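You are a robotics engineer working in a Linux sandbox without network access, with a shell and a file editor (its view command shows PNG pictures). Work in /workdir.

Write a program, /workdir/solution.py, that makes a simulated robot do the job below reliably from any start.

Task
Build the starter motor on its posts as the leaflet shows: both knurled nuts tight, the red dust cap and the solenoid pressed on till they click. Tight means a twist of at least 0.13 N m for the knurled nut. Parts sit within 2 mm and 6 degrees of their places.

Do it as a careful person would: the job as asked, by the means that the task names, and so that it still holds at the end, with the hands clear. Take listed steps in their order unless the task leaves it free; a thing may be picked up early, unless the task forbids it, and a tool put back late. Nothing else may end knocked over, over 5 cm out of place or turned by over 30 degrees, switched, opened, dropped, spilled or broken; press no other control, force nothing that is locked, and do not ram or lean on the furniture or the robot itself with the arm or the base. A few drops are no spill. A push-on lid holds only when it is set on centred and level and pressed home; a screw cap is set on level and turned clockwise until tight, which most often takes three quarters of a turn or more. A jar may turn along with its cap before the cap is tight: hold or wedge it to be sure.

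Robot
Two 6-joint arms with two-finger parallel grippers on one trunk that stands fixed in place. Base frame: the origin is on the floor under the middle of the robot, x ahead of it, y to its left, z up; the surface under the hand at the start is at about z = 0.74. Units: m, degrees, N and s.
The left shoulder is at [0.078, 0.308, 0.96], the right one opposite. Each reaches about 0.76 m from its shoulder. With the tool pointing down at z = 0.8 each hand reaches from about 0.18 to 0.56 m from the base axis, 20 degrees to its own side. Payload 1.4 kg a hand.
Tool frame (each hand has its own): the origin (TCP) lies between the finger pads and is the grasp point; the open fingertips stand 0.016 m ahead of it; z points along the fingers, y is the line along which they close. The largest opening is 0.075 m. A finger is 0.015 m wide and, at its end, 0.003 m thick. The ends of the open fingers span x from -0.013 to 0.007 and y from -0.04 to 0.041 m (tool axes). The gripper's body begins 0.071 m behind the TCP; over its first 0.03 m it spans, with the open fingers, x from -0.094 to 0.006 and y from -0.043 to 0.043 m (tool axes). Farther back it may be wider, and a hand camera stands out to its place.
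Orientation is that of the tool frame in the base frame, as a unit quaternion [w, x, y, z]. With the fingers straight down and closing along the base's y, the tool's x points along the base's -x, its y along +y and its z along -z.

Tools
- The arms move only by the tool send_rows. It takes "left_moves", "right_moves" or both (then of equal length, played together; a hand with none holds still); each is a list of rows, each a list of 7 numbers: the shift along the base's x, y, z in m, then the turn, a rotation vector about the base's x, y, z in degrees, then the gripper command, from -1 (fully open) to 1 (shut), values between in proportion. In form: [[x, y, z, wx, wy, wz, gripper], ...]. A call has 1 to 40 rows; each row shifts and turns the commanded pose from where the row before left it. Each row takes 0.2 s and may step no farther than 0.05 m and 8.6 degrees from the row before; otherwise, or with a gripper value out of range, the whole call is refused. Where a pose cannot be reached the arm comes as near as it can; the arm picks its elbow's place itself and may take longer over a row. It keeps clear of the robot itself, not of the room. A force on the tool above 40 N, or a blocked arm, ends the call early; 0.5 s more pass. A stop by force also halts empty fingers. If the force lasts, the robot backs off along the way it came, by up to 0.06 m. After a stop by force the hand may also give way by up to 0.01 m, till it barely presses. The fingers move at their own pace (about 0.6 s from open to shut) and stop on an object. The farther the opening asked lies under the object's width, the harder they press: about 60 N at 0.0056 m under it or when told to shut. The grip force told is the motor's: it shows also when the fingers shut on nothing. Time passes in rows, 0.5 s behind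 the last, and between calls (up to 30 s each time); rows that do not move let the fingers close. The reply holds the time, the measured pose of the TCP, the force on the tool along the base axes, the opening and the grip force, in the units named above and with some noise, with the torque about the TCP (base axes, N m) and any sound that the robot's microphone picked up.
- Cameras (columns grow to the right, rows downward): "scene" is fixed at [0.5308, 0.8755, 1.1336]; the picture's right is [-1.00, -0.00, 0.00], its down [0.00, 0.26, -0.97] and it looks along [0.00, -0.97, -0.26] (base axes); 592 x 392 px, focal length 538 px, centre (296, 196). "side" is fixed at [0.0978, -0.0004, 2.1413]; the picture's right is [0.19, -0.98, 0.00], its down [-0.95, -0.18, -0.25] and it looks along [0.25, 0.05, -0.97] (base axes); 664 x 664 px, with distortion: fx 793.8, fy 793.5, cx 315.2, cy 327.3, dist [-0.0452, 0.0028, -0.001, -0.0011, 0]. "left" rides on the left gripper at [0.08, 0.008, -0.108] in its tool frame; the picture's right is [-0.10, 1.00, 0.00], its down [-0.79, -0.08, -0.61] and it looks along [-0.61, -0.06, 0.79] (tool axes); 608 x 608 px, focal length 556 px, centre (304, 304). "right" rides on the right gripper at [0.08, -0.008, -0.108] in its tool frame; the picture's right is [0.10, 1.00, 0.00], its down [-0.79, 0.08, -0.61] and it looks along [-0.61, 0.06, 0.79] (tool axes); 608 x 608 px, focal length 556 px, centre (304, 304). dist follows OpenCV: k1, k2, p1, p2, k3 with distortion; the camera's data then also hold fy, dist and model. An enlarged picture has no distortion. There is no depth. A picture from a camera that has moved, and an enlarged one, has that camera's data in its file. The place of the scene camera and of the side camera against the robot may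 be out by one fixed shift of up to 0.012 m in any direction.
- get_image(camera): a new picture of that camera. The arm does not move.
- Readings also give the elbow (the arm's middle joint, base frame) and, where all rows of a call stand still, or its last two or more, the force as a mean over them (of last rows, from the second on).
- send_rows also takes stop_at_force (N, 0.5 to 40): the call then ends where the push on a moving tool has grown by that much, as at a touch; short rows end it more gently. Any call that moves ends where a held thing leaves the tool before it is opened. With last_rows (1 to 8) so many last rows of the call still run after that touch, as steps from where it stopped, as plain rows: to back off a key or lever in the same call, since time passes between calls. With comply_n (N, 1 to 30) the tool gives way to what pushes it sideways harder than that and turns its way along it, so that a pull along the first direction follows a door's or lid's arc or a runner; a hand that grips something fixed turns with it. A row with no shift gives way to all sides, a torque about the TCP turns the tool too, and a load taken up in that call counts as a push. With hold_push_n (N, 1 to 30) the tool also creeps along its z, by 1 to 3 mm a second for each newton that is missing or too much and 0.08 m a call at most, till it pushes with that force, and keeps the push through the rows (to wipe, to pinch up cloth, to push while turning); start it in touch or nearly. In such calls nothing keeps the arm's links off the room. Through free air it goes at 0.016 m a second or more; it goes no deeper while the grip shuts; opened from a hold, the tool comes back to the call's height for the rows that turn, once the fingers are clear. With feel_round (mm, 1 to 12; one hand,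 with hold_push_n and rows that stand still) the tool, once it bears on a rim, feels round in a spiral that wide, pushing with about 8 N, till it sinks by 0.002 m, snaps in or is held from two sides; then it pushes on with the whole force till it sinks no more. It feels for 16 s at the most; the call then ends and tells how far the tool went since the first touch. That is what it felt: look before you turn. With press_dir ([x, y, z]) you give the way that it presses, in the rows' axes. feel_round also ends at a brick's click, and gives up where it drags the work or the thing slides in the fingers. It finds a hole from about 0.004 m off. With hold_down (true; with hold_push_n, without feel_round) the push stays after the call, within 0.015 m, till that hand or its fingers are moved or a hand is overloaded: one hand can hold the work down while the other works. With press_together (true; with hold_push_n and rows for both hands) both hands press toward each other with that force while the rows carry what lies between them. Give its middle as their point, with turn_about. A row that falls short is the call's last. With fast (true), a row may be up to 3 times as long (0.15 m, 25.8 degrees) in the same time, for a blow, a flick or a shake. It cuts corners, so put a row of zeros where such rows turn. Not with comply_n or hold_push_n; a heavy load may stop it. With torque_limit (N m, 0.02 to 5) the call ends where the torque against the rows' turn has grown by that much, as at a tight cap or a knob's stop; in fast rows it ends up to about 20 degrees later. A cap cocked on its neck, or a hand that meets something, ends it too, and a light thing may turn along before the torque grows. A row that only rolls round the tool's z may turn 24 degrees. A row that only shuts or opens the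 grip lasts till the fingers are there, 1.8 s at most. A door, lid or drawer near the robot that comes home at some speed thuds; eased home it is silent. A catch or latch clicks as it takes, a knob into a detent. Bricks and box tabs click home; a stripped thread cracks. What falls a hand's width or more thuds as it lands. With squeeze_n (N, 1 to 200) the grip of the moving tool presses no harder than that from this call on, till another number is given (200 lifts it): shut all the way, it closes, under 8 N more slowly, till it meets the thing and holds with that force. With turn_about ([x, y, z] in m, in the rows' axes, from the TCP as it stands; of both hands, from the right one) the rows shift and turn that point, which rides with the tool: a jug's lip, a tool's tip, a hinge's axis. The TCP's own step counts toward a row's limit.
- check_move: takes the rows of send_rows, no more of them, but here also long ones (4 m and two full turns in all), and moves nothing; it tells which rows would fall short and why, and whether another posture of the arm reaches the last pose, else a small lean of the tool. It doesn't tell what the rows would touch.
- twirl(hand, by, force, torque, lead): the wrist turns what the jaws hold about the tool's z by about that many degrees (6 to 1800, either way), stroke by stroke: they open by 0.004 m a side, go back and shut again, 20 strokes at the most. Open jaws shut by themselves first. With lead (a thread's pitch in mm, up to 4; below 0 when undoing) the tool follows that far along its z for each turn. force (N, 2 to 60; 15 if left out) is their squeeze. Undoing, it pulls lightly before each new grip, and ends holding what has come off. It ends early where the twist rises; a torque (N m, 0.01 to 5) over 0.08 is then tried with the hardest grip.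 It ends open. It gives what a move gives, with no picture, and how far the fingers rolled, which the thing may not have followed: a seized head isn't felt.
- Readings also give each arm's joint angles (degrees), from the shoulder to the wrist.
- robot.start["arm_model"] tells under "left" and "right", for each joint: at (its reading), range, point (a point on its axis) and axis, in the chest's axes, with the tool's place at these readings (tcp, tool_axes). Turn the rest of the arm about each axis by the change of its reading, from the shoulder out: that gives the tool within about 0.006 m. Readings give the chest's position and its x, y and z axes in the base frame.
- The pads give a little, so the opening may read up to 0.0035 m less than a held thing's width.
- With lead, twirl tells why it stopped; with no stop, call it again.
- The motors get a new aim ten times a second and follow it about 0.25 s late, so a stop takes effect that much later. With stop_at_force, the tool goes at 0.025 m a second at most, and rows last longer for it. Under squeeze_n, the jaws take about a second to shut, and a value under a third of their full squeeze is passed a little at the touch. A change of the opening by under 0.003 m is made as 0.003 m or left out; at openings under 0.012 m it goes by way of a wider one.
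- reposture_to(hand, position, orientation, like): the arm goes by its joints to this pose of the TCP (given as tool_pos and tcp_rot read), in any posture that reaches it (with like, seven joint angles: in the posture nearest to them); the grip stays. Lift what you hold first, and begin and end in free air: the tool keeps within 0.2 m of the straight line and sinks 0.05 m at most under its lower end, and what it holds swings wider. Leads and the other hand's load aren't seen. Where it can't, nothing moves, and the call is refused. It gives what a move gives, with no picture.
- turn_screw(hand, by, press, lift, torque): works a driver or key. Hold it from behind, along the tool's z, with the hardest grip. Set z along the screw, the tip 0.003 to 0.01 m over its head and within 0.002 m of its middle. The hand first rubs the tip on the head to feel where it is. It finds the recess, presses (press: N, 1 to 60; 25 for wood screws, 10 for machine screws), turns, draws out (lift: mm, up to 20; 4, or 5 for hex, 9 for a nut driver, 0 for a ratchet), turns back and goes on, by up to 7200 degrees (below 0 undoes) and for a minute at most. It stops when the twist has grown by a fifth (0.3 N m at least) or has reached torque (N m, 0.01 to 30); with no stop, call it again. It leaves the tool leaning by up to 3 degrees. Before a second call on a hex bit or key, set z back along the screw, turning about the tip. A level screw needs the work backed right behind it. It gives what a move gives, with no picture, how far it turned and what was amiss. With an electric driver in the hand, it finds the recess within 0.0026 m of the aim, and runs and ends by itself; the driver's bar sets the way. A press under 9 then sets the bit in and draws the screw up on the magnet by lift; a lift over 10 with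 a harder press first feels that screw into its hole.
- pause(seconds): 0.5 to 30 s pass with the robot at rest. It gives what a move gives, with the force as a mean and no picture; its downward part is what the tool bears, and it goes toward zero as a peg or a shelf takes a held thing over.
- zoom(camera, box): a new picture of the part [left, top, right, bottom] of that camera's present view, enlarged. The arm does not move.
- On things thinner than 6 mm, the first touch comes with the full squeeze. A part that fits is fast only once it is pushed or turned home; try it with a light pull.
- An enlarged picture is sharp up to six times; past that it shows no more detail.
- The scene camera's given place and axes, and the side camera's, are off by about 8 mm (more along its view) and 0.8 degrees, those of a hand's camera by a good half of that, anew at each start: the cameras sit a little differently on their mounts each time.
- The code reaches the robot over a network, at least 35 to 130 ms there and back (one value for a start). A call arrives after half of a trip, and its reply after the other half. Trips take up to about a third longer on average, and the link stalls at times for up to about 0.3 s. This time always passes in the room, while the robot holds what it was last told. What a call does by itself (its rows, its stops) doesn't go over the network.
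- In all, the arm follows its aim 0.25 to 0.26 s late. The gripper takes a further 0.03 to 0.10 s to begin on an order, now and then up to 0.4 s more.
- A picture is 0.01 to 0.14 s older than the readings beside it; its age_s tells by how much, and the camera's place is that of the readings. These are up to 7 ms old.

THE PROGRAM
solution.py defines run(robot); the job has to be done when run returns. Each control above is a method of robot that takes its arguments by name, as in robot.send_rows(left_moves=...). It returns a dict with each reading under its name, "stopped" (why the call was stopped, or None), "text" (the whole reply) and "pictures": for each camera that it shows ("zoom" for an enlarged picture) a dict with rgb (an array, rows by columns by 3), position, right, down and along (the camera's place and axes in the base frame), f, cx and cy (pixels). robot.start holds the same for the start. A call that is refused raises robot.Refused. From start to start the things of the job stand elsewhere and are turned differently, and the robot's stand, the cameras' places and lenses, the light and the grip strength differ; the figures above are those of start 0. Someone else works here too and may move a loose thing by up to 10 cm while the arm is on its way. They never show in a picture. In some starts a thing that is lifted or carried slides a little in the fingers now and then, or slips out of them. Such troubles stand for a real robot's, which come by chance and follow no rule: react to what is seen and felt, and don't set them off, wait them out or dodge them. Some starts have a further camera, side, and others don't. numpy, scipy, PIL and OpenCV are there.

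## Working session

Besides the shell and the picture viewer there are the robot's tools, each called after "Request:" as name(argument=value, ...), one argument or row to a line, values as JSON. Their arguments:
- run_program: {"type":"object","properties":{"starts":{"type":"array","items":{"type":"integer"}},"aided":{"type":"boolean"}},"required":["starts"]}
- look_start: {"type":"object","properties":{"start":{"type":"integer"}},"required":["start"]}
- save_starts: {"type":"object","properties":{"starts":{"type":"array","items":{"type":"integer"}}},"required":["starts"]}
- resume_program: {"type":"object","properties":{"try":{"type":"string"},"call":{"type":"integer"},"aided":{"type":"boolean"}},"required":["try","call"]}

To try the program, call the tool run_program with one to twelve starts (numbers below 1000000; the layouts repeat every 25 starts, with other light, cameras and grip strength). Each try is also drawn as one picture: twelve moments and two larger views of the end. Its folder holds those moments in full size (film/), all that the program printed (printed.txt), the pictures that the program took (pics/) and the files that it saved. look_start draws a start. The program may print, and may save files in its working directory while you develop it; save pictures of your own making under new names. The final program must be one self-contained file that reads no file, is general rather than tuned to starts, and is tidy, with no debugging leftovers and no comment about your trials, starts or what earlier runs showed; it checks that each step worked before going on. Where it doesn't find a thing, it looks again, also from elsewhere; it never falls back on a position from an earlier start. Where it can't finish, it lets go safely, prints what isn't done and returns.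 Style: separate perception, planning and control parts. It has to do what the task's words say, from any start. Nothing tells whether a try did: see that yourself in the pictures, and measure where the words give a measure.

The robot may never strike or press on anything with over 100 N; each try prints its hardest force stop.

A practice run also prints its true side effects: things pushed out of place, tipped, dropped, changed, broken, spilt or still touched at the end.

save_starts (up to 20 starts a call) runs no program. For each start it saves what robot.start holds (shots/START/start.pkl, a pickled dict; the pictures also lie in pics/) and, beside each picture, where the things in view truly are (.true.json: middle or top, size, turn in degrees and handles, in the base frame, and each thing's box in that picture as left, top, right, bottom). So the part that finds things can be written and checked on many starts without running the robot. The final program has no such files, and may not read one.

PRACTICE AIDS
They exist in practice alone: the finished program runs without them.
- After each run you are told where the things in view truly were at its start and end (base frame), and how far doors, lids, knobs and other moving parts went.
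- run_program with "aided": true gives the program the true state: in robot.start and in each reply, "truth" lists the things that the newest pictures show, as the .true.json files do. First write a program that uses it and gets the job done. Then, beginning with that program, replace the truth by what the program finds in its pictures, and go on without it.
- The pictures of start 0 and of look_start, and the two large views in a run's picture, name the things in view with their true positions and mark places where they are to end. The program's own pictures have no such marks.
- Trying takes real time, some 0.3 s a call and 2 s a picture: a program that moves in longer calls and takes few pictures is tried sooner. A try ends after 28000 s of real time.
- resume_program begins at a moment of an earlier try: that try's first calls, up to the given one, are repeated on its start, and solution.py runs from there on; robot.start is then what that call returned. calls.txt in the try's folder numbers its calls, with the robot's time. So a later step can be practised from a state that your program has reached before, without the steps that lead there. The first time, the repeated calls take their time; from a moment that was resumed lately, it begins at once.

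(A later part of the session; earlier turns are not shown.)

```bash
        self.robot, self.rig, self.calibration, self.world = robot, rig, calibration, world
''')
sub('k','''        self.world = None
''','')
sub('k','''    def measure_built(''','''    def measure_nut(self, nut, views):
        """Measures how high a nut is on its stud. It may have gone down since it was last seen."""
        T, occluders = self.world.bench @ nut.T, self.world.motor()
        return max((fit_pose(NUT.shape, shifted(T, -EZ * down * MM), views, stiffness((0.3, 0.3, 2), 1), occluders, 1.0)
                    for down in (0, 1.5, 3, 4.5, 6)), key=lambda fit: fit.score)

    def measure_built(''')
sub('o','self.sight.motor_views(self.watchers, self.nut.middle)','self.sight.motor_views(self.watchers, apply(self.world.bench, self.nut.middle))')
sub('dev/devjob.py','from l_job import *\nimport j_arms,k_sight,l_job','from p_job import *\nimport devnote')
between('dev/devjob.py','for m in list(sys.modules','def draw','')
sub('dev/devjob.py','''    count=0
''','''    count=0
    def __init__(self,robot):
        super().__init__(robot); devnote.HOOK[0]=self.note
''')
sub('dev/devjob.py',"    for sh,_ in job.world.fixtures","    job.mover=Mover(job.rig,job.calibration,job.world); devnote.HOOK[0]=job.note\n    for sh,_ in job.world.fixtures")
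sub('dev/devjob.py',"a.__dict__.setdefault('astray',False)","a.__dict__.setdefault('exit',[])")
E
cat > dev/exp1.py <<'E'
from devjob import *
def extra(r): return ' | '.join(l for l in r['text'].split('\n') if not l.startswith(('left','right','t:','chest')))[:300]
def tighten(job,step,strip=False):
    rig,world=job.rig,job.world; nut=world.built.pop(); axis=apply(world.bench,np.r_[step.seat[:2],0]*MM)
    hand,stroke,entry=best_stroke(world,axis,HANDS); world.built.append(nut)
    T=Tightening(job,step,nut,hand,stroke,entry); arm=T.arm; n=len(stroke)-1
    devlog('strokes',hand,round(angle_between(-EZ,stroke[0][:3,2])),5*n,entry)
    above=raised(stroke[entry],EZ*NUT_HEADROOM)
    job.mover.make_room(hand,stroke[::6]); job.mover.go_to(hand,above,NUT_OPENING)
    pts=axis+np.array([heading(a)*.01+EZ*z for a in range(0,360,45) for z in (.161,.17)])
    T.watchers=job.mover.watch(hand,pts,stroke[0],np.r_[stroke[::6],stroke[-1:],above[None]])
    left=T.thread_left()
    rig.go_straight(hand,stroke[entry],.012,rest=2,free=True)
    if entry: T.swing(entry,0,free=True)
    def say(tag,i,**k): note(tag,**k,w=arm.width,twist=round(T.twist(),3),s6=round(arm.strain[5],2),miss=motion_between(T.tool,stroke[i],axis+EZ*.167),T=rig.reply[hand+'_torque'],t=extra(rig.reply))
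    for k in range(22):
        rig.shut(hand,10); T.swing(0,n); say('stroke',n,k=k)
        rig.let_go(hand,NUT_OPENING); T.swing(n,0,free=True)
        left-=5*n/360
        if k%3==2 or left<.6:
            left=T.thread_left()
            if left<.25: break
    for sq in (10,20,30,45,60) if strip else (10,20):
        rig.shut(hand,sq); say('shut',0)
        for i in (1,2,4,8,14)+((24,) if sq==10 else ()):
            rig.follow(hand,stroke[i:i+1],rest=1); say('tighten',i,sq=sq,i_=i)
        rig.let_go(hand,NUT_OPENING); T.swing(i,0,free=True); T.thread_left()
    if entry: T.swing(0,entry)
    rig.go_straight(hand,above,.012)
def build(self,step):
    Job.build(self,step)
    if step.kind is NUT: tighten(self,step,step.seat[0]<0)
DevJob.build=build
def patch(job):
    for t in job.world.loose:
        if t.kind is SPRING: t.T=shifted(t.T,EZ*.0007)
        if t.kind is SOLENOID: t.T=pickle.load(open('/workdir/runs/035_start87/n/509.pkl','rb'))['shapes'][0][0]
    job.world.built[-1].T=seat_pose(STEPS[12])
E
cat > solution.py <<'E'
import sys
sys.path.insert(0,'/workdir/dev')
from exp1 import *
def run(robot):
    drive(robot,'034_start87',13,18,patch)
E
cd /tmp; python - <<'E'
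import sys,time; sys.path.insert(0,'/workdir'); import solution
from exp1 import *
j=restore('/workdir/runs/034_start87/s13.pkl'); patch(j); w=j.world
for step in STEPS[13:]:
    t=time.time()
    plans=[next_transfer(w,Site(w,th,th.T),step)+(th,) for th in w.loose if th.kind is step.kind]
    tr,c,th=min(plans,key=lambda p:p[1]); print(step.kind.name,tr.hand,c,tr.target.grips.tilt[tr.give.index],bool(tr.target.step),time.time()-t)
    load=Load(th.kind,inv(tr.source.grips.tools[tr.take.index]),tr.source.grips,tr.take.index); w.loose.remove(th)
    t=time.time(); tr2,c2=next_transfer(w,InHand(tr.hand,load),step); print('  held',tr2.hand,c2,bool(tr2.target.step),time.time()-t)
    t=time.time(); tr2,c2=next_transfer(w,InHand(tr.hand,load),step,False); print('  staged',tr2.hand,c2,bool(tr2.target.step),time.time()-t)
    if step.kind is NUT:
        t=time.time(); hand,stroke,entry=best_stroke(w,apply(w.bench,np.r_[step.seat[:2],0]*MM),HANDS); print(hand,round(angle_between(-EZ,stroke[0][:3,2])),5*len(stroke)-5,entry,time.time()-t)
    w.built.append(Thing(step.kind,seat_pose(step)))
E
cd /workdir; python tools/montage.py /tmp/m.png 2 0.8 runs/035_start87/n/509*jpg runs/035_start87/n/516*jpg
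```

```text
knurled nut left 4.038704186583702 -130 True 2.442559003829956
  held left 2.6924107211013357 True 0.19711804389953613
  staged left 7.3349742973049725 False 3.8303778171539307
left 20 160 8 0.09626984596252441
knurled nut right 4.048861208975241 -130 True 1.067169189453125
  held right 2.6946619551366844 True 0.1921710968017578
  staged right 7.353632758041461 False 4.411475419998169
left 0 220 0 0.13104891777038574
solenoid plunger right 3.566199116458086 0 True 0.9273254871368408
  held right 2.895798483314159 True 0.11328339576721191
  staged right 6.655528498882338 False 2.094477415084839
return spring right 3.902898165674831 30 True 2.3825273513793945
  held right 2.9409218188242674 True 0.15970540046691895
  staged right 7.114721916772826 False 5.6690614223480225
solenoid right 7.725490658124611 -40 False 3.216562509536743
  held right 6.710633663418847 False 1.808739423751831
  staged right 6.710633663418847 False 1.720834493637085
```

View /tmp/m.png

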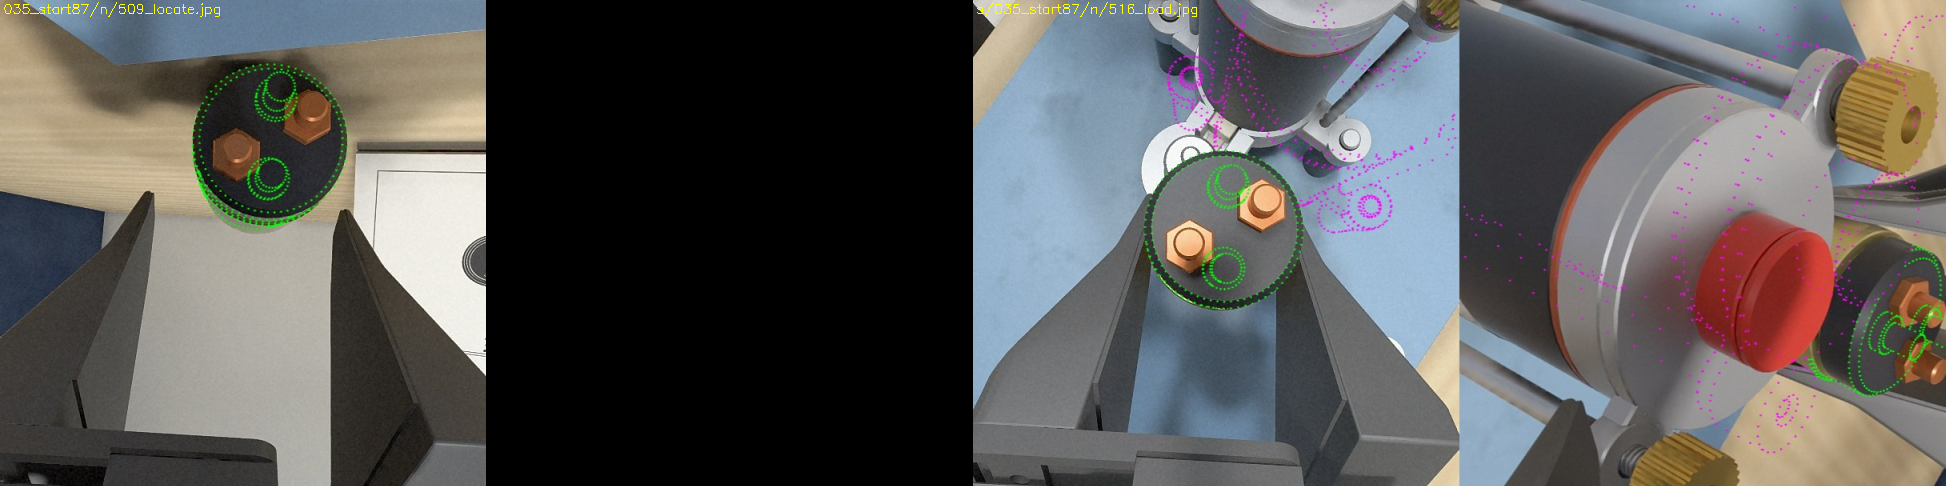

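```bash
cd /workdir; wc -l src/*.py dev/*.py; cat solution.py
```

```text
   104 src/a_geometry.py
    78 src/b_kinematics.py
   244 src/c_solids.py
   156 src/d_parts.py
     2 src/devnote.py
   277 src/e_fitting.py
   113 src/f_calibration.py
   186 src/g_world.py
   257 src/h_grasps.py
   213 src/i_routes.py
   270 src/j_arms.py
   185 src/k_sight.py
   101 src/m_mover.py
   167 src/n_handling.py
   257 src/o_insertion.py
   103 src/p_job.py
    99 dev/devjob.py
    38 dev/exp1.py
    29 dev/exp2.py
    24 dev/layouts.py
    51 dev/measure.py
    59 dev/simple.py
  3013 total
import sys
sys.path.insert(0,'/workdir/dev')
from exp1 import *
def run(robot):
    drive(robot,'034_start87',13,18,patch)
```

```bash
cd /workdir; cat src/a_geometry.py src/c_solids.py src/d_parts.py
```

```text
import copy
import functools
import itertools
import math

import cv2
import numpy as np
from scipy.spatial.transform import Rotation

from devnote import note

MM = 1e-3
EX, EY, EZ = np.eye(3)


def unit(v):
    v = np.asarray(v, float)
    return v / max(np.linalg.norm(v), 1e-12)


def cross(a, b):
    return np.array([a[1] * b[2] - a[2] * b[1], a[2] * b[0] - a[0] * b[2], a[0] * b[1] - a[1] * b[0]])


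def rot(vector):
    """Rotation matrix of a rotation vector in radians."""
    return cv2.Rodrigues(np.asarray(vector, float))[0]


def turn(axis, degrees):
    return rot(unit(axis) * math.radians(degrees))


def rotvec(R):
    return Rotation.from_matrix(R).as_rotvec()


def pose(R=None, p=(0, 0, 0)):
    T = np.eye(4)
    if R is not None:
        T[:3, :3] = R
    T[:3, 3] = p
    return T


def inv(T):
    return pose(T[:3, :3].T, -T[:3, :3].T @ T[:3, 3])


def apply(T, points):
    return np.asarray(points) @ T[:3, :3].T + T[:3, 3]


def shifted(T, by):
    return pose(T[:3, :3], T[:3, 3] + by)


def turned_about(T, R, point):
    return pose(R @ T[:3, :3], point + R @ (T[:3, 3] - point))


def angle_between(a, b):
    return math.degrees(math.atan2(np.linalg.norm(cross(a, b)), np.dot(a, b)))


def aligning(a, b):
    """The smallest rotation that takes direction a to direction b."""
    axis = cross(a, b)
    if np.linalg.norm(axis) < 1e-9:
        axis = cross(a, EX if abs(unit(a)[0]) < 0.9 else EY)
    return turn(axis, angle_between(a, b))


def frame_from(z, x):
    z = unit(z)
    y = unit(cross(z, x))
    return np.column_stack([cross(y, z), y, z])


def gap(A, B):
    """Distance (m) and angle (degrees) between two poses."""
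    return np.linalg.norm(A[:3, 3] - B[:3, 3]), math.degrees(np.linalg.norm(rotvec(A[:3, :3] @ B[:3, :3].T)))


def blend(A, B, s):
    R = rot(s * rotvec(B[:3, :3] @ A[:3, :3].T)) @ A[:3, :3]
    return pose(R, A[:3, 3] + s * (B[:3, 3] - A[:3, 3]))


def heading(degrees):
    return np.array([math.cos(math.radians(degrees)), math.sin(math.radians(degrees)), 0.0])


def yaw_of(v):
    return math.degrees(math.atan2(v[1], v[0]))


def wrap(degrees, period=360.0):
    return (degrees + period / 2) % period - period / 2


def upright(T, point):
    """The pose stood straight up about one of its own points."""
    return turned_about(T, aligning(T[:3, 2], EZ), apply(T, point))
from a_geometry import *
from scipy.spatial import ConvexHull

SKIN = 0.06 * MM
PATCH_POINTS = 24


class Tube:
    """A cylinder along z, in mm. Bevels: outer bottom, outer top, inner bottom, inner top.

    notch is the (heading, half angle) of a sector that shows no edges; rough is how uneven the wall is."""

    def __init__(self, r, z0, z1, paint, bore=0.0, bevels=(), at=(0.0, 0.0), rough=0.0, notch=(0, 0), outline=True):
        self.r, self.z0, self.z1, self.bore = r * MM, z0 * MM, z1 * MM, bore * MM
        self.bevels = [b * MM for b in (tuple(bevels) + (0.0,) * 4)[:4]]
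        self.at, self.paint, self.rough, self.outline = np.array(at) * MM, paint, rough * MM, outline
        self.notch = notch

    def placed(self, T):
        """A copy at an upright pose."""
        other = copy.copy(self)
        other.at, other.z0, other.z1 = apply(T, [*self.at, 0])[:2], self.z0 + T[2, 3], self.z1 + T[2, 3]
        other.notch = self.notch[0] + yaw_of(T[:3, 0]), self.notch[1]
        return other

    def profile(self):
        low, high, low_in, high_in = self.bevels
        r, bore, z0, z1 = self.r, self.bore, self.z0, self.z1
        corners = np.array([(bore + low_in, z0), (r - low, z0), (r, z0 + low), (r, z1 - high), (r - high, z1),
                            (bore + high_in, z1), (bore, z1 - high_in), (bore, z0 + low_in)])
        return corners[np.linalg.norm(corners - np.roll(corners, 1, 0), axis=1) > 1e-9]

    def edges(self):
        corners = self.profile()
        for before, (r, z), after in zip(np.roll(corners, 1, 0), corners, np.roll(corners, -1, 0)):
            if r > 0:
                count = int(np.clip(4 * math.sqrt(r / MM), 7, 22)) * 4
                a = (np.arange(count) + 0.5) * 2 * np.pi / count
                a = a[np.abs(wrap(np.degrees(a) - self.notch[0])) >= self.notch[1]]
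                out = np.stack([np.cos(a), np.sin(a), 0 * a], 1)
                faces = [out * d[1] - EZ * d[0] for d in (unit((r, z) - before), unit(after - (r, z)))]
                rough = self.rough if r > (self.r + self.bore) / 2 else 0.0
                yield out * r + [*self.at, z], np.cross(EZ, out), *faces, rough

    def cores(self):
        low, high, low_in, high_in = self.bevels
        hole = self.bore + SKIN if self.bore else 0.0
        ends, inner = max(low, high), max(low_in, high_in)
        yield (*self.at, self.r - SKIN, hole, self.z0 + max(low, low_in) + SKIN, self.z1 - max(high, high_in) - SKIN)
        if ends or inner:
            yield (*self.at, self.r - ends - SKIN, hole + inner, self.z0 + SKIN, self.z1 - SKIN)

    def surface(self):
        corners = self.profile()
        for a, b in zip(corners, np.roll(corners, -1, 0)):
            for r, z in np.linspace(a, b, int(np.linalg.norm(b - a) / (4 * MM)) + 1, endpoint=False):
                if r > 0 and np.linalg.norm(b - a) > 1.5 * MM:
                    t = np.linspace(0, 2 * np.pi, int(r / (0.65 * MM)) + 4, endpoint=False)
                    yield np.stack([r * np.cos(t), r * np.sin(t), z + 0 * t], 1) + [*self.at, 0]


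class Block:
    """A convex solid between two matching outlines, in mm."""

    def __init__(self, bottom, top, paint, outline=True):
        self.bottom, self.top = np.array(bottom, float) * MM, np.array(top, float) * MM
        self.paint, self.outline = paint, outline
        self.planes = np.unique(ConvexHull(np.vstack([self.bottom, self.top])).equations.round(7), axis=0)

    def placed(self, T):
        return Block(apply(T, self.bottom) / MM, apply(T, self.top) / MM, self.paint, self.outline)

    def lines(self):
        yield from zip(self.bottom, np.roll(self.bottom, -1, 0))
        yield from zip(self.top, np.roll(self.top, -1, 0))
        yield from zip(self.bottom, self.top)

    def edges(self):
        for a, b in self.lines():
            length = np.linalg.norm(b - a)
            count = int(np.clip(length / (1.6 * MM), 1, 10 + length / (8 * MM)))
            points = a + np.outer((np.arange(count) + 0.5) / count, b - a)
            faces = self.planes[np.argsort(-(self.planes[:, :3] @ (a + b) / 2 + self.planes[:, 3]))[:2], :3]
            yield points, *(np.tile(v, (count, 1)) for v in (unit(b - a), *faces)), 0.0

    def surface(self):
        for a, b in self.lines():
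            yield np.linspace(a, b, int(np.linalg.norm(b - a) / (5 * MM)) + 2)
        if len(self.top) == 4:
            a, b, c, d = self.top
            rows, columns = (int(np.linalg.norm(v) / (8 * MM)) + 2 for v in (d - a, b - a))
            yield np.linspace(np.linspace(a, d, rows), np.linspace(b, c, rows), columns)[1:-1, 1:-1].reshape(-1, 3)


def prism(outline, z0, z1, paint, **options):
    return Block([(x, y, z0) for x, y in outline], [(x, y, z1) for x, y in outline], paint, **options)


def box(x0, x1, y0, y1, z0, z1, paint, yaw=0.0, **options):
    corners = np.array([(x0, y0), (x1, y0), (x1, y1), (x0, y1)]) @ turn(EZ, yaw)[:2, :2].T
    return prism(corners, z0, z1, paint, **options)


class Shape:
    """A rigid body of tubes and blocks, less a slot: its edges as a camera sees them, ray hits, distances."""

    def __init__(self, solids, slot=None):
        self.solids, self.slot = solids, slot and Shape([slot])
        tubes = [s for s in solids if isinstance(s, Tube)]
        blocks = [s for s in solids if isinstance(s, Block)]
        self.walls = [s for s in tubes if s.outline]
        self.cores = np.array([c for s in tubes for c in s.cores()]).reshape(-1, 6)
        most = max([len(s.planes) for s in blocks], default=1)
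        self.planes = np.array([np.resize(s.planes, (most, 4)) for s in blocks]).reshape(-1, most, 4)
        self.paints = [s.paint for s in tubes for _ in s.cores()] + [s.paint for s in blocks]
        self.skin = np.vstack([p for s in solids for p in s.surface()])
        self.middle = (self.skin.min(0) + self.skin.max(0)) / 2
        self.radius = np.linalg.norm(self.skin - self.middle, axis=1).max() + MM
        self.girth = np.hypot(self.skin[:, 0], self.skin[:, 1]).max()
        self.ends = self.skin[:, 2].min(), self.skin[:, 2].max()
        self._edges = self._patches = None

    def patches(self):
        """The outer surface in patches of equal count, the middlemost point of each first, and their radii."""
        if self._patches is None:
            groups = [self.skin[np.abs(self.distance(self.skin)) < 0.5 * MM]]
            while len(groups[0]) > PATCH_POINTS:
                groups = [half for g in groups for half in np.array_split(g[np.argsort(g[:, np.ptp(g, axis=0).argmax()])], 2)]
            points = np.array([np.resize(g[np.argsort(np.linalg.norm(g - g.mean(0), axis=1))], (PATCH_POINTS, 3)) for g in groups])
            self._patches = points, np.linalg.norm(points - points[:, :1], axis=2).max(1)
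        return self._patches

    def hull_distance(self, points):
        """Distance from the cylinder about z that just holds the shape."""
        z = points[..., 2]
        across, along = np.hypot(points[..., 0], points[..., 1]) - self.girth, np.maximum(self.ends[0] - z, z - self.ends[1])
        return np.hypot(np.maximum(across, 0), np.maximum(along, 0)) + np.minimum(np.maximum(across, along), 0)

    def edges(self):
        """Rows of point, tangent, the normals of the two faces, and roughness."""
        if self._edges is None:
            rows = np.vstack([np.c_[p, t, m, n, np.full(len(p), rough)]
                              for s in self.solids if s.outline for p, t, m, n, rough in s.edges()])
            free = [self.distance(rows[:, :3] + 0.25 * MM * rows[:, a:a + 3]
                                  - 0.1 * MM * rows[:, b:b + 3]) > SKIN for a, b in ((6, 9), (9, 6))]
            beyond = [self.distance(rows[:, :3] + 0.4 * MM * rows[:, a:a + 3]
                                    - 0.2 * MM * rows[:, b:b + 3]) < 0 for a, b in ((6, 9), (9, 6))]
            flush = [self.distance(rows[:, :3] + 0.4 * MM * rows[:, a:a + 3]
                                   + 0.2 * MM * rows[:, b:b + 3]) > 0.1 * MM for a, b in ((6, 9), (9, 6))]
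            seam = (beyond[0] & flush[0]) | (beyond[1] & flush[1])
            self._edges = rows[(free[0] | free[1]) & ~seam & (self.distance(rows[:, :3]) < 0.5 * MM)]
        return self._edges

    def limbs(self, eye):
        for s in self.walls:
            offset = eye[:2] - s.at
            far = math.hypot(*offset)
            if far > s.r * 1.05:
                z0, z1 = s.z0 + s.bevels[0], s.z1 - s.bevels[1]
                count = int(np.clip((z1 - z0) / (1.5 * MM), 1, 10 + (z1 - z0) / (6 * MM)))
                rows = np.zeros((2, count, 5))
                for k, side in enumerate((-1, 1)):
                    a = math.atan2(offset[1], offset[0]) + side * math.acos(s.r / far)
                    rows[k, :, :2] = s.at + s.r * np.array([math.cos(a), math.sin(a)])
                rows[:, :, 2] = z0 + (np.arange(count) + 0.5) / count * (z1 - z0)
                rows[:, :, 3] = s.rough / 2
                yield rows.reshape(-1, 5)

    def outline(self, eye, most=600):
        """Edge points that are in view from eye: points, tangents, roughness, and whether each is a contour."""
        rows = self.edges()
        ray = eye - rows[:, :3]
        facing = [(ray * rows[:, k:k + 3]).sum(1) > 0 for k in (6, 9)]
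        keep = facing[0] | facing[1]
        limbs = np.vstack([np.zeros((0, 5)), *self.limbs(eye)])
        points = np.vstack([rows[keep, :3], limbs[:, :3]])
        tangents = np.vstack([rows[keep, 3:6], np.tile(EZ, (len(limbs), 1))])
        rough = np.r_[rows[keep, 12], limbs[:, 3]]
        contour = np.r_[(facing[0] ^ facing[1])[keep], np.ones(len(limbs), bool)]
        pick = np.arange(len(points))
        if len(pick) > 2 * most:
            pick = np.linspace(0, len(pick) - 1, 2 * most).astype(int)
        pick = pick[np.isinf(self.cast(eye, points[pick])[0])]
        return points[pick], tangents[pick], rough[pick], contour[pick]

    def cast(self, eye, points):
        """Where (0 to 1, or inf) the rays from eye to the points first enter the shape, and which solid they hit."""
        ray = points - eye
        ray = np.where(np.abs(ray) < 1e-9, 1e-9, ray)
        entries = []
        if len(self.cores):
            cx, cy, r, bore, z0, z1 = self.cores.T
            ox, oy = eye[0] - cx, eye[1] - cy
            a = (ray[:, 0] ** 2 + ray[:, 1] ** 2)[:, None]
            mid = -(ray[:, :1] * ox + ray[:, 1:2] * oy) / a
            miss = ox * ox + oy * oy - a * mid * mid
            outer, inner = (np.sqrt(np.maximum(v * v - miss, 0) / a) for v in (r, bore))
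            ta, tb = (z0 - eye[2]) / ray[:, 2:], (z1 - eye[2]) / ray[:, 2:]
            enter = np.maximum(np.maximum(np.minimum(ta, tb), mid - outer), 0)
            leave = np.minimum(np.minimum(np.maximum(ta, tb), mid + outer), 1)
            enter = np.where(np.abs(enter - mid) < inner, mid + inner, enter)
            entries.append(np.where(enter < leave, enter, np.inf))
        if len(self.planes):
            rate = np.einsum("nk,bpk->nbp", ray, self.planes[..., :3]) + 1e-15
            t = -(self.planes[..., :3] @ eye + self.planes[..., 3] + SKIN) / rate
            enter = np.maximum(np.where(rate < 0, t, 0).max(2), 0)
            leave = np.minimum(np.where(rate > 0, t, 1).min(2), 1)
            entries.append(np.where(enter < leave, enter, np.inf))
        entries = np.hstack(entries)
        if self.slot:
            rows, solids = np.nonzero(np.isfinite(entries))
            cut_away = self.slot.distance(eye + ray[rows] * entries[rows, solids, None]) < 0
            entries[rows[cut_away], solids[cut_away]] = np.inf
        return entries.min(1), entries.argmin(1)

    def distance(self, points):
        """Signed distance of the points from the surface, never too large."""
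        nearest = np.full(len(points), np.inf)
        if len(self.cores):
            cx, cy, r, bore, z0, z1 = self.cores.T
            rho = np.hypot(points[:, :1] - cx, points[:, 1:2] - cy)
            across = np.maximum(rho - r, np.where(bore > 0, bore - rho, -1))
            along = np.maximum(z0 - points[:, 2:], points[:, 2:] - z1)
            outside = np.hypot(np.maximum(across, 0), np.maximum(along, 0))
            nearest = (outside + np.minimum(np.maximum(across, along), 0)).min(1) - SKIN
        if len(self.planes):
            heights = points @ self.planes[..., :3].reshape(-1, 3).T + self.planes[..., 3].ravel()
            nearest = np.minimum(nearest, heights.reshape(len(points), *self.planes.shape[:2]).max(2).min(1))
        return np.maximum(nearest, -self.slot.distance(points)) if self.slot else nearest


def hidden(eye, points, bodies):
    """Which points lie behind any of the bodies, each a (shape, pose)."""
    mask = np.zeros(len(points), bool)
    ray = points - eye
    length = np.linalg.norm(ray, axis=1)
    for shape, T in bodies:
        middle = apply(T, shape.middle) - eye
        along = np.clip(ray @ middle / length ** 2, 0, 1)
        near = ~mask & (np.linalg.norm(ray * along[:, None] - middle, axis=1) < shape.radius)
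        if near.any():
            back = inv(T)
            mask[near] = np.isfinite(shape.cast(apply(back, eye), apply(back, points[near]))[0])
    return mask
from c_solids import *
from collections import namedtuple

BOARD_THICKNESS = 12 * MM
BOARD_HALF = np.array([0.15, 0.275])
STUD, SEAT, PIN_CIRCLE = 38.0, -58.0, 13.7
FULL_OPENING = 75 * MM
FINGER_SECTIONS = np.array([(16, 5.4, -5.45, 2.7), (5.5, 5.6, -14.9, 4.35), (-14.5, 7.4, -28.9, 6.55),
                            (-36, 7.4, -51.4, 15.6), (-51.5, 7.4, -77.4, 22), (-71, 7.4, -96, 25)])


def finger_shape(side):
    """A finger in the tool frame, its pad at y = 0. Each section gives z, front x, back x and thickness."""
    outlines = [[(front, 0, z), (front, side * thick, z), (back, side * thick, z), (back, 0, z)]
                for z, front, back, thick in FINGER_SECTIONS]
    return Shape([Block(a, b, "black") for a, b in zip(outlines, outlines[1:])])


FINGERS = {side: finger_shape(side) for side in (-1, 1)}
GRIPPER_BODY = Shape([box(-95, 7, -46, 46, -91, -67, "black"), box(-93, -73, -16, 16, -112, -91, "black"),
                      Tube(29, -195, -91, "black", at=(-44, 0))])
CAMERA_BODY = Shape([box(-20, 76, -12, 12, -131, -119, "black"),
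                     Block(*([(x, y, z) for x, z in ((89, -105), (104, -120), (85, -139), (70, -124))]
                             for y in (-22, 22)), "black")])


def gripper_bodies(tool, width):
    return [(FINGERS[side], tool @ pose(p=EY * side * width / 2)) for side in (-1, 1)] + [(GRIPPER_BODY, tool)]


def housing_shape():
    """The housing on its posts. Its frame is the bench frame: z up from the board along the motor's axis."""
    slot, seat_slot, seat = (-90, 27), (90, 45), (0, SEAT)
    solids = [Tube(32, 53, 63, "steel", 26.25, (0.4, 0.5, 0, 1.2), notch=slot),
              Tube(32, 43, 53, "steel", 19.75, (0.5, 0.4), notch=slot),
              Tube(26.25, 43, 54, "steel", 18.55, (0, 0, 0, 1.2), notch=slot),
              Tube(22.4, 7.6, 43, "steel", 18.55, (1,)), Tube(18.55, 7.6, 11, "steel", 5.5),
              Tube(23, 54, 63, "steel", 11.35, (0.4, 0.4, 0, 1.2), at=seat, notch=seat_slot),
              Tube(23, 43, 54, "steel", 5.6, (0.5, 0.4), at=seat, notch=seat_slot),
              Tube(9.9, 0, 43, "black", at=(0, -64))]
    for k in (-1, 1):
        post = (k * 53, 0)
        solids += [Tube(2.9, 54, 170, "steel", bevels=(0, 1), at=(k * STUD, 0)), Tube(9.9, 0, 43, "black", at=post),
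                   Tube(10.95, 43, 54, "steel", 5.4, (0.4, 0.4), at=post),
                   Tube(5, 43, 56, "steel", bevels=(0, 1), at=post),
                   box(k * 30, k * 46, -9.05, 9.05, 43, 54, "steel"), box(k * 6.6, k * 15.5, -41, -28, 43, 62.7, "steel")]
    return Shape(solids, slot=SLOT)


SLOT = box(-6.55, 6.55, -56, -16, 45, 63.5, "steel")
HOUSING = housing_shape()

# A place to grip: its width and extent along the part's axis (mm), where its middle lies in the tool's x and y
# (mm), and the turns about the part's axis at which it exists (None: all round).
Hold = namedtuple("Hold", "width z0 z1 at turns", defaults=((0, 0), None))


class Kind:
    """A kind of part. period is the turn after which it looks the same (0: any); flips: the same upside down."""

    def __init__(self, name, solids, holds, grams, period=0, flips=False, squeeze=40, stands=True, lying_tilt=90):
        self.name, self.shape, self.holds = name, Shape(solids), holds
        self.grams, self.period, self.flips, self.squeeze = grams, period, flips, squeeze
        self.stands, self.lying_tilt = stands, lying_tilt
        self.height = self.shape.skin[:, 2].max()


def fork_solids():
    solids = [box(-12, 31.5, -4, 4, 0, 4.3, "white"), box(-0.25, 7.3, -6.1, 6.1, 4.3, 16, "white"),
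              prism([(-11.8, 8.2), (-11.8, -8.2), (-15.7, -3.65), (-15.7, 3.65)], 0, 4.3, "white")]
    for k in (-1, 1):
        solids += [prism([(-31.5, k * 15.1), (-19.5, k * 15.1), (-22.7, k * 11.6), (-31.5, k * 11.6)], 0, 4.3, "white"),
                   prism([(-19.5, k * 15.1), (-11.8, k * 8.2), (-15.7, k * 3.65), (-22.7, k * 11.6)], 0, 4.3, "white")]
    return solids


def walls(width, z0, z1, radius):
    return [Hold(width, z0, z1, (0, k * radius)) for k in (-1, 1)]


QUARTERS, THIRDS = (0, 90, 180, 270), (0, 120, 240)
PINION = Kind("pinion drive", [Tube(13, 0, 14, "dark", 5.3, rough=1.2), Tube(18, 14, 34, "brass", 5.3, (0.4, 0.4)),
                               Tube(11, 34, 42, "dark", 5.25, (0, 0.3, 0, 1.5))],
              [Hold(22, 34, 42), Hold(36, 14, 34)], 180)
FORK = Kind("shift fork", fork_solids(),
            [Hold(7.55, 4.3, 16, (0, -3.5), (90,)), Hold(7.55, 4.3, 16, (0, 3.5), (270,)),
             Hold(12.2, 4.3, 16, (3.5, 0), (0,)), Hold(12.2, 4.3, 16, (-3.5, 0), (180,))], 5, period=360,
            lying_tilt=0)
RING = Kind("ring gear", [Tube(26, 0, 3.2, "blue", 5.3, (1.2, 0, 0, 1.5)), Tube(26, 3.2, 20, "blue", 22.2, (0, 0.4, 0, 1)),
                          Tube(22.2, 3.2, 16, "blue", 21.4, rough=0.5)], [Hold(52, 1.5, 20), *walls(3.8, 5, 20, 24.1)], 55)
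CARRIER = Kind("planet carrier", [Tube(5, 0, 56, "steel", bevels=(1,)), Tube(18.7, 56, 59, "steel", bevels=(0.3, 0.3))]
               + [Tube(2.2, 59, 67, "steel", bevels=(0, 0.6), at=heading(a)[:2] * PIN_CIRCLE) for a in THIRDS],
               [Hold(37.4, 56, 59), Hold(10, 1, 56)], 50, period=120, stands=False, lying_tilt=76)
PLANET = Kind("planet gear", [Tube(8.5, 0, 8, "dark", 2.68, rough=0.4)], [Hold(16, 0, 8)], 10, flips=True, squeeze=25)
COVER = Kind("gear cover plate", [Tube(22, 0, 3, "brass", 5.5, (1,)), Tube(26, 3, 5, "brass", 5.5, (0.3, 0.3)),
                                  Tube(10, 5, 13, "brass", 5.5, (0, 0.3, 0, 1.5))], [Hold(20, 5, 13)], 80,
             lying_tilt=0)
ARMATURE = Kind("armature", [Tube(5.3, 0, 9, "dark", rough=0.5), Tube(5, 9, 24.5, "steel"),
                             Tube(18.7, 24.5, 32, "copper", rough=0.5), Tube(21.2, 32, 64, "dark", rough=0.4),
                             Tube(18.7, 64, 71, "copper", rough=0.5), Tube(12.3, 71, 87, "copper", rough=0.3),
                             Tube(4, 87, 102, "steel", bevels=(0, 1.2))],
                [Hold(24.6, 71, 87), Hold(42.4, 32, 64), Hold(8, 87, 101)], 480, squeeze=60, stands=False)
FRAME = Kind("field frame", [Tube(30, 0, 80, "black", 26.36, (0.4, 0.4, 1.2, 1.2)),
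                             Tube(26.36, 14, 66, "black", 22.2, (0, 0, 1.2, 1.2))],
             [Hold(60, 0, 80), *walls(3.64, 66, 80, 28.2)], 460, squeeze=60)
BRUSH_PLATE = Kind("brush plate", [Tube(26, 0, 3, "brown", 13.2, (1,)), Tube(30, 3, 5.3, "brown", 13.2, (0.3, 0.3))]
                   + [box(14.6, 23.6, -5, 5, 5.3, 14, "brass", yaw=a) for a in QUARTERS]
                   + [box(12.8, 14.6, -3.7, 3.7, 7.5, 13, "black", yaw=a) for a in QUARTERS],
                   [Hold(47.2, 5.3, 14, turns=QUARTERS), Hold(60, 3, 5.3)], 30, period=90, lying_tilt=0)
BRACKET = Kind("end bracket", [Tube(30, 0, 10, "steel", 26.5, (0.4, 0.3)), Tube(30, 10, 14, "steel", 4.26, (0.3, 0.4)),
                               Tube(10, 14, 24, "steel", 4.26, (0, 0.4))]
               + [Tube(8, 9.5, 14, "steel", 3.4, (0.3, 0.3), at=(k * STUD, 0), notch=(90 + 90 * k, 40)) for k in (-1, 1)]
               + [box(k * 28, k * 33, -6.5, 6.5, 9.5, 14, "steel") for k in (-1, 1)],
               [Hold(20, 14, 24), Hold(60, 0, 14)], 90, period=180, lying_tilt=0)
CAP = Kind("dust cap", [Tube(13, 0, 9.5, "red", 10, (0.3, 0.2)), Tube(13, 9.5, 12, "red", 0, (0.2, 1))],
           [Hold(26, 0, 11)], 5, squeeze=20)
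NUT = Kind("knurled nut", [Tube(9, 0, 12, "brass", 3.3, rough=0.3)], [Hold(18, 0, 12)], 15, flips=True, squeeze=25)
PLUNGER = Kind("solenoid plunger", [Tube(11, 0, 34, "steel", bevels=(0.5, 1.3)), Tube(4, 34, 45, "steel", bevels=(0, 1.2))],
               [Hold(22, 0, 33), Hold(8, 34, 44)], 60)
SPRING = Kind("return spring", [Tube(6.2, 0, 20.6, "dark", 5, rough=0.3)], [Hold(12.6, 0, 20.6)], 5, flips=True, squeeze=15)
SOLENOID = Kind("solenoid", [Tube(21, 0, 48, "brass", 11.3, (0.4, 0.4, 2)), Tube(20, 48, 62, "black", 0, (0, 1.8))]
                + [Tube(5, 62, 65, "copper", at=(k * 10, 0), rough=0.3) for k in (-1, 1)]
                + [Tube(3.3, 65, 73, "copper", at=(k * 10, 0)) for k in (-1, 1)], [Hold(42, 0, 48)], 300, period=180, squeeze=60)
HOLDERS = [Kind("holder", [Tube(13.7, 0, height, "white", 5.5, (0, 0.5, 0, 0.8))], [], 0, lying_tilt=0)
           for height in (41.5, 21.5)]
KINDS = (PINION, FORK, RING, CARRIER, PLANET, COVER, ARMATURE, FRAME, BRUSH_PLATE, BRACKET, CAP, NUT, PLUNGER, SPRING,
         SOLENOID)

# A tight spot on a part's way down: the height of its foot there, the height on the part that meets the spot, the
# play (all mm), and whether the spot belongs to the step's base rather than to the housing.
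Gate = namedtuple("Gate", "height lead play on_base", defaults=(False,))
# A step of the leaflet. seat: x, y, z (mm) and turn of the part in the bench frame. slide: how far above its seat
# the part is guided well enough to be let go. base: an earlier part, with play of its own, that this one goes onto.
# tilts: how the tool may lean against the part's axis.
ANY_TILT = -180, 180
Step = namedtuple("Step", "kind seat gates slide base tilts", defaults=(None, ANY_TILT))
STEPS = [Step(PINION, (0, 0, 11, 0), [Gate(40, 14, 1.7)], 22),
         Step(FORK, (0, -27.3, 46, -90), [Gate(58.7, 4, 0.9)], 8),
         Step(RING, (0, 0, 54, 0), [Gate(63, 0, 2.0)], 4),
         Step(CARRIER, (0, 0, 3, 0), [Gate(57.2, 0, 2.2)], 36),
         *[Step(PLANET, (*heading(a)[:2] * PIN_CIRCLE, 62, 0), [Gate(74, 0, 1.5, True), Gate(70, 0, 0.9, True)], 10, CARRIER,
                (-45, -10)) for a in THIRDS],
         Step(COVER, (0, 0, 71, 0), [Gate(74, 0, 1.8)], 0),
         Step(ARMATURE, (0, 0, 62, 0), [Gate(84, 0, 1.6)], 0),
         Step(FRAME, (0, 0, 63, 0), [Gate(170, 0, 4), Gate(112, 14, 2.2, True), Gate(76, 0, 1.5)], 4, ARMATURE),
         Step(BRUSH_PLATE, (0, 0, 140, 45), [Gate(170, 0, 4), Gate(149, 0, 1.0, True)], 0, ARMATURE),
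         Step(BRACKET, (0, 0, 145, 0), [Gate(160.5, 9.5, 1.3)], 4),
         Step(CAP, (0, 0, 160, 0), [Gate(169, 0, 1.0)], 0),
         *[Step(NUT, (k * STUD, 0, 159, 0), [Gate(170, 0, 1.2)], 0) for k in (1, -1)],
         Step(PLUNGER, (0, SEAT, 54, 0), [Gate(63, 0, 1.7)], 3),
         Step(SPRING, (0, SEAT, 88.7, 0), [Gate(99.7, 0, 1.9, True)], 4, PLUNGER),
         Step(SOLENOID, (0, SEAT, 63, 0), [Gate(110, 0, 4, True), Gate(88, 0, 2.5, True)], 0, PLUNGER)]


def seat_pose(step):
    return pose(turn(EZ, step.seat[3]), np.array(step.seat[:3]) * MM)
```

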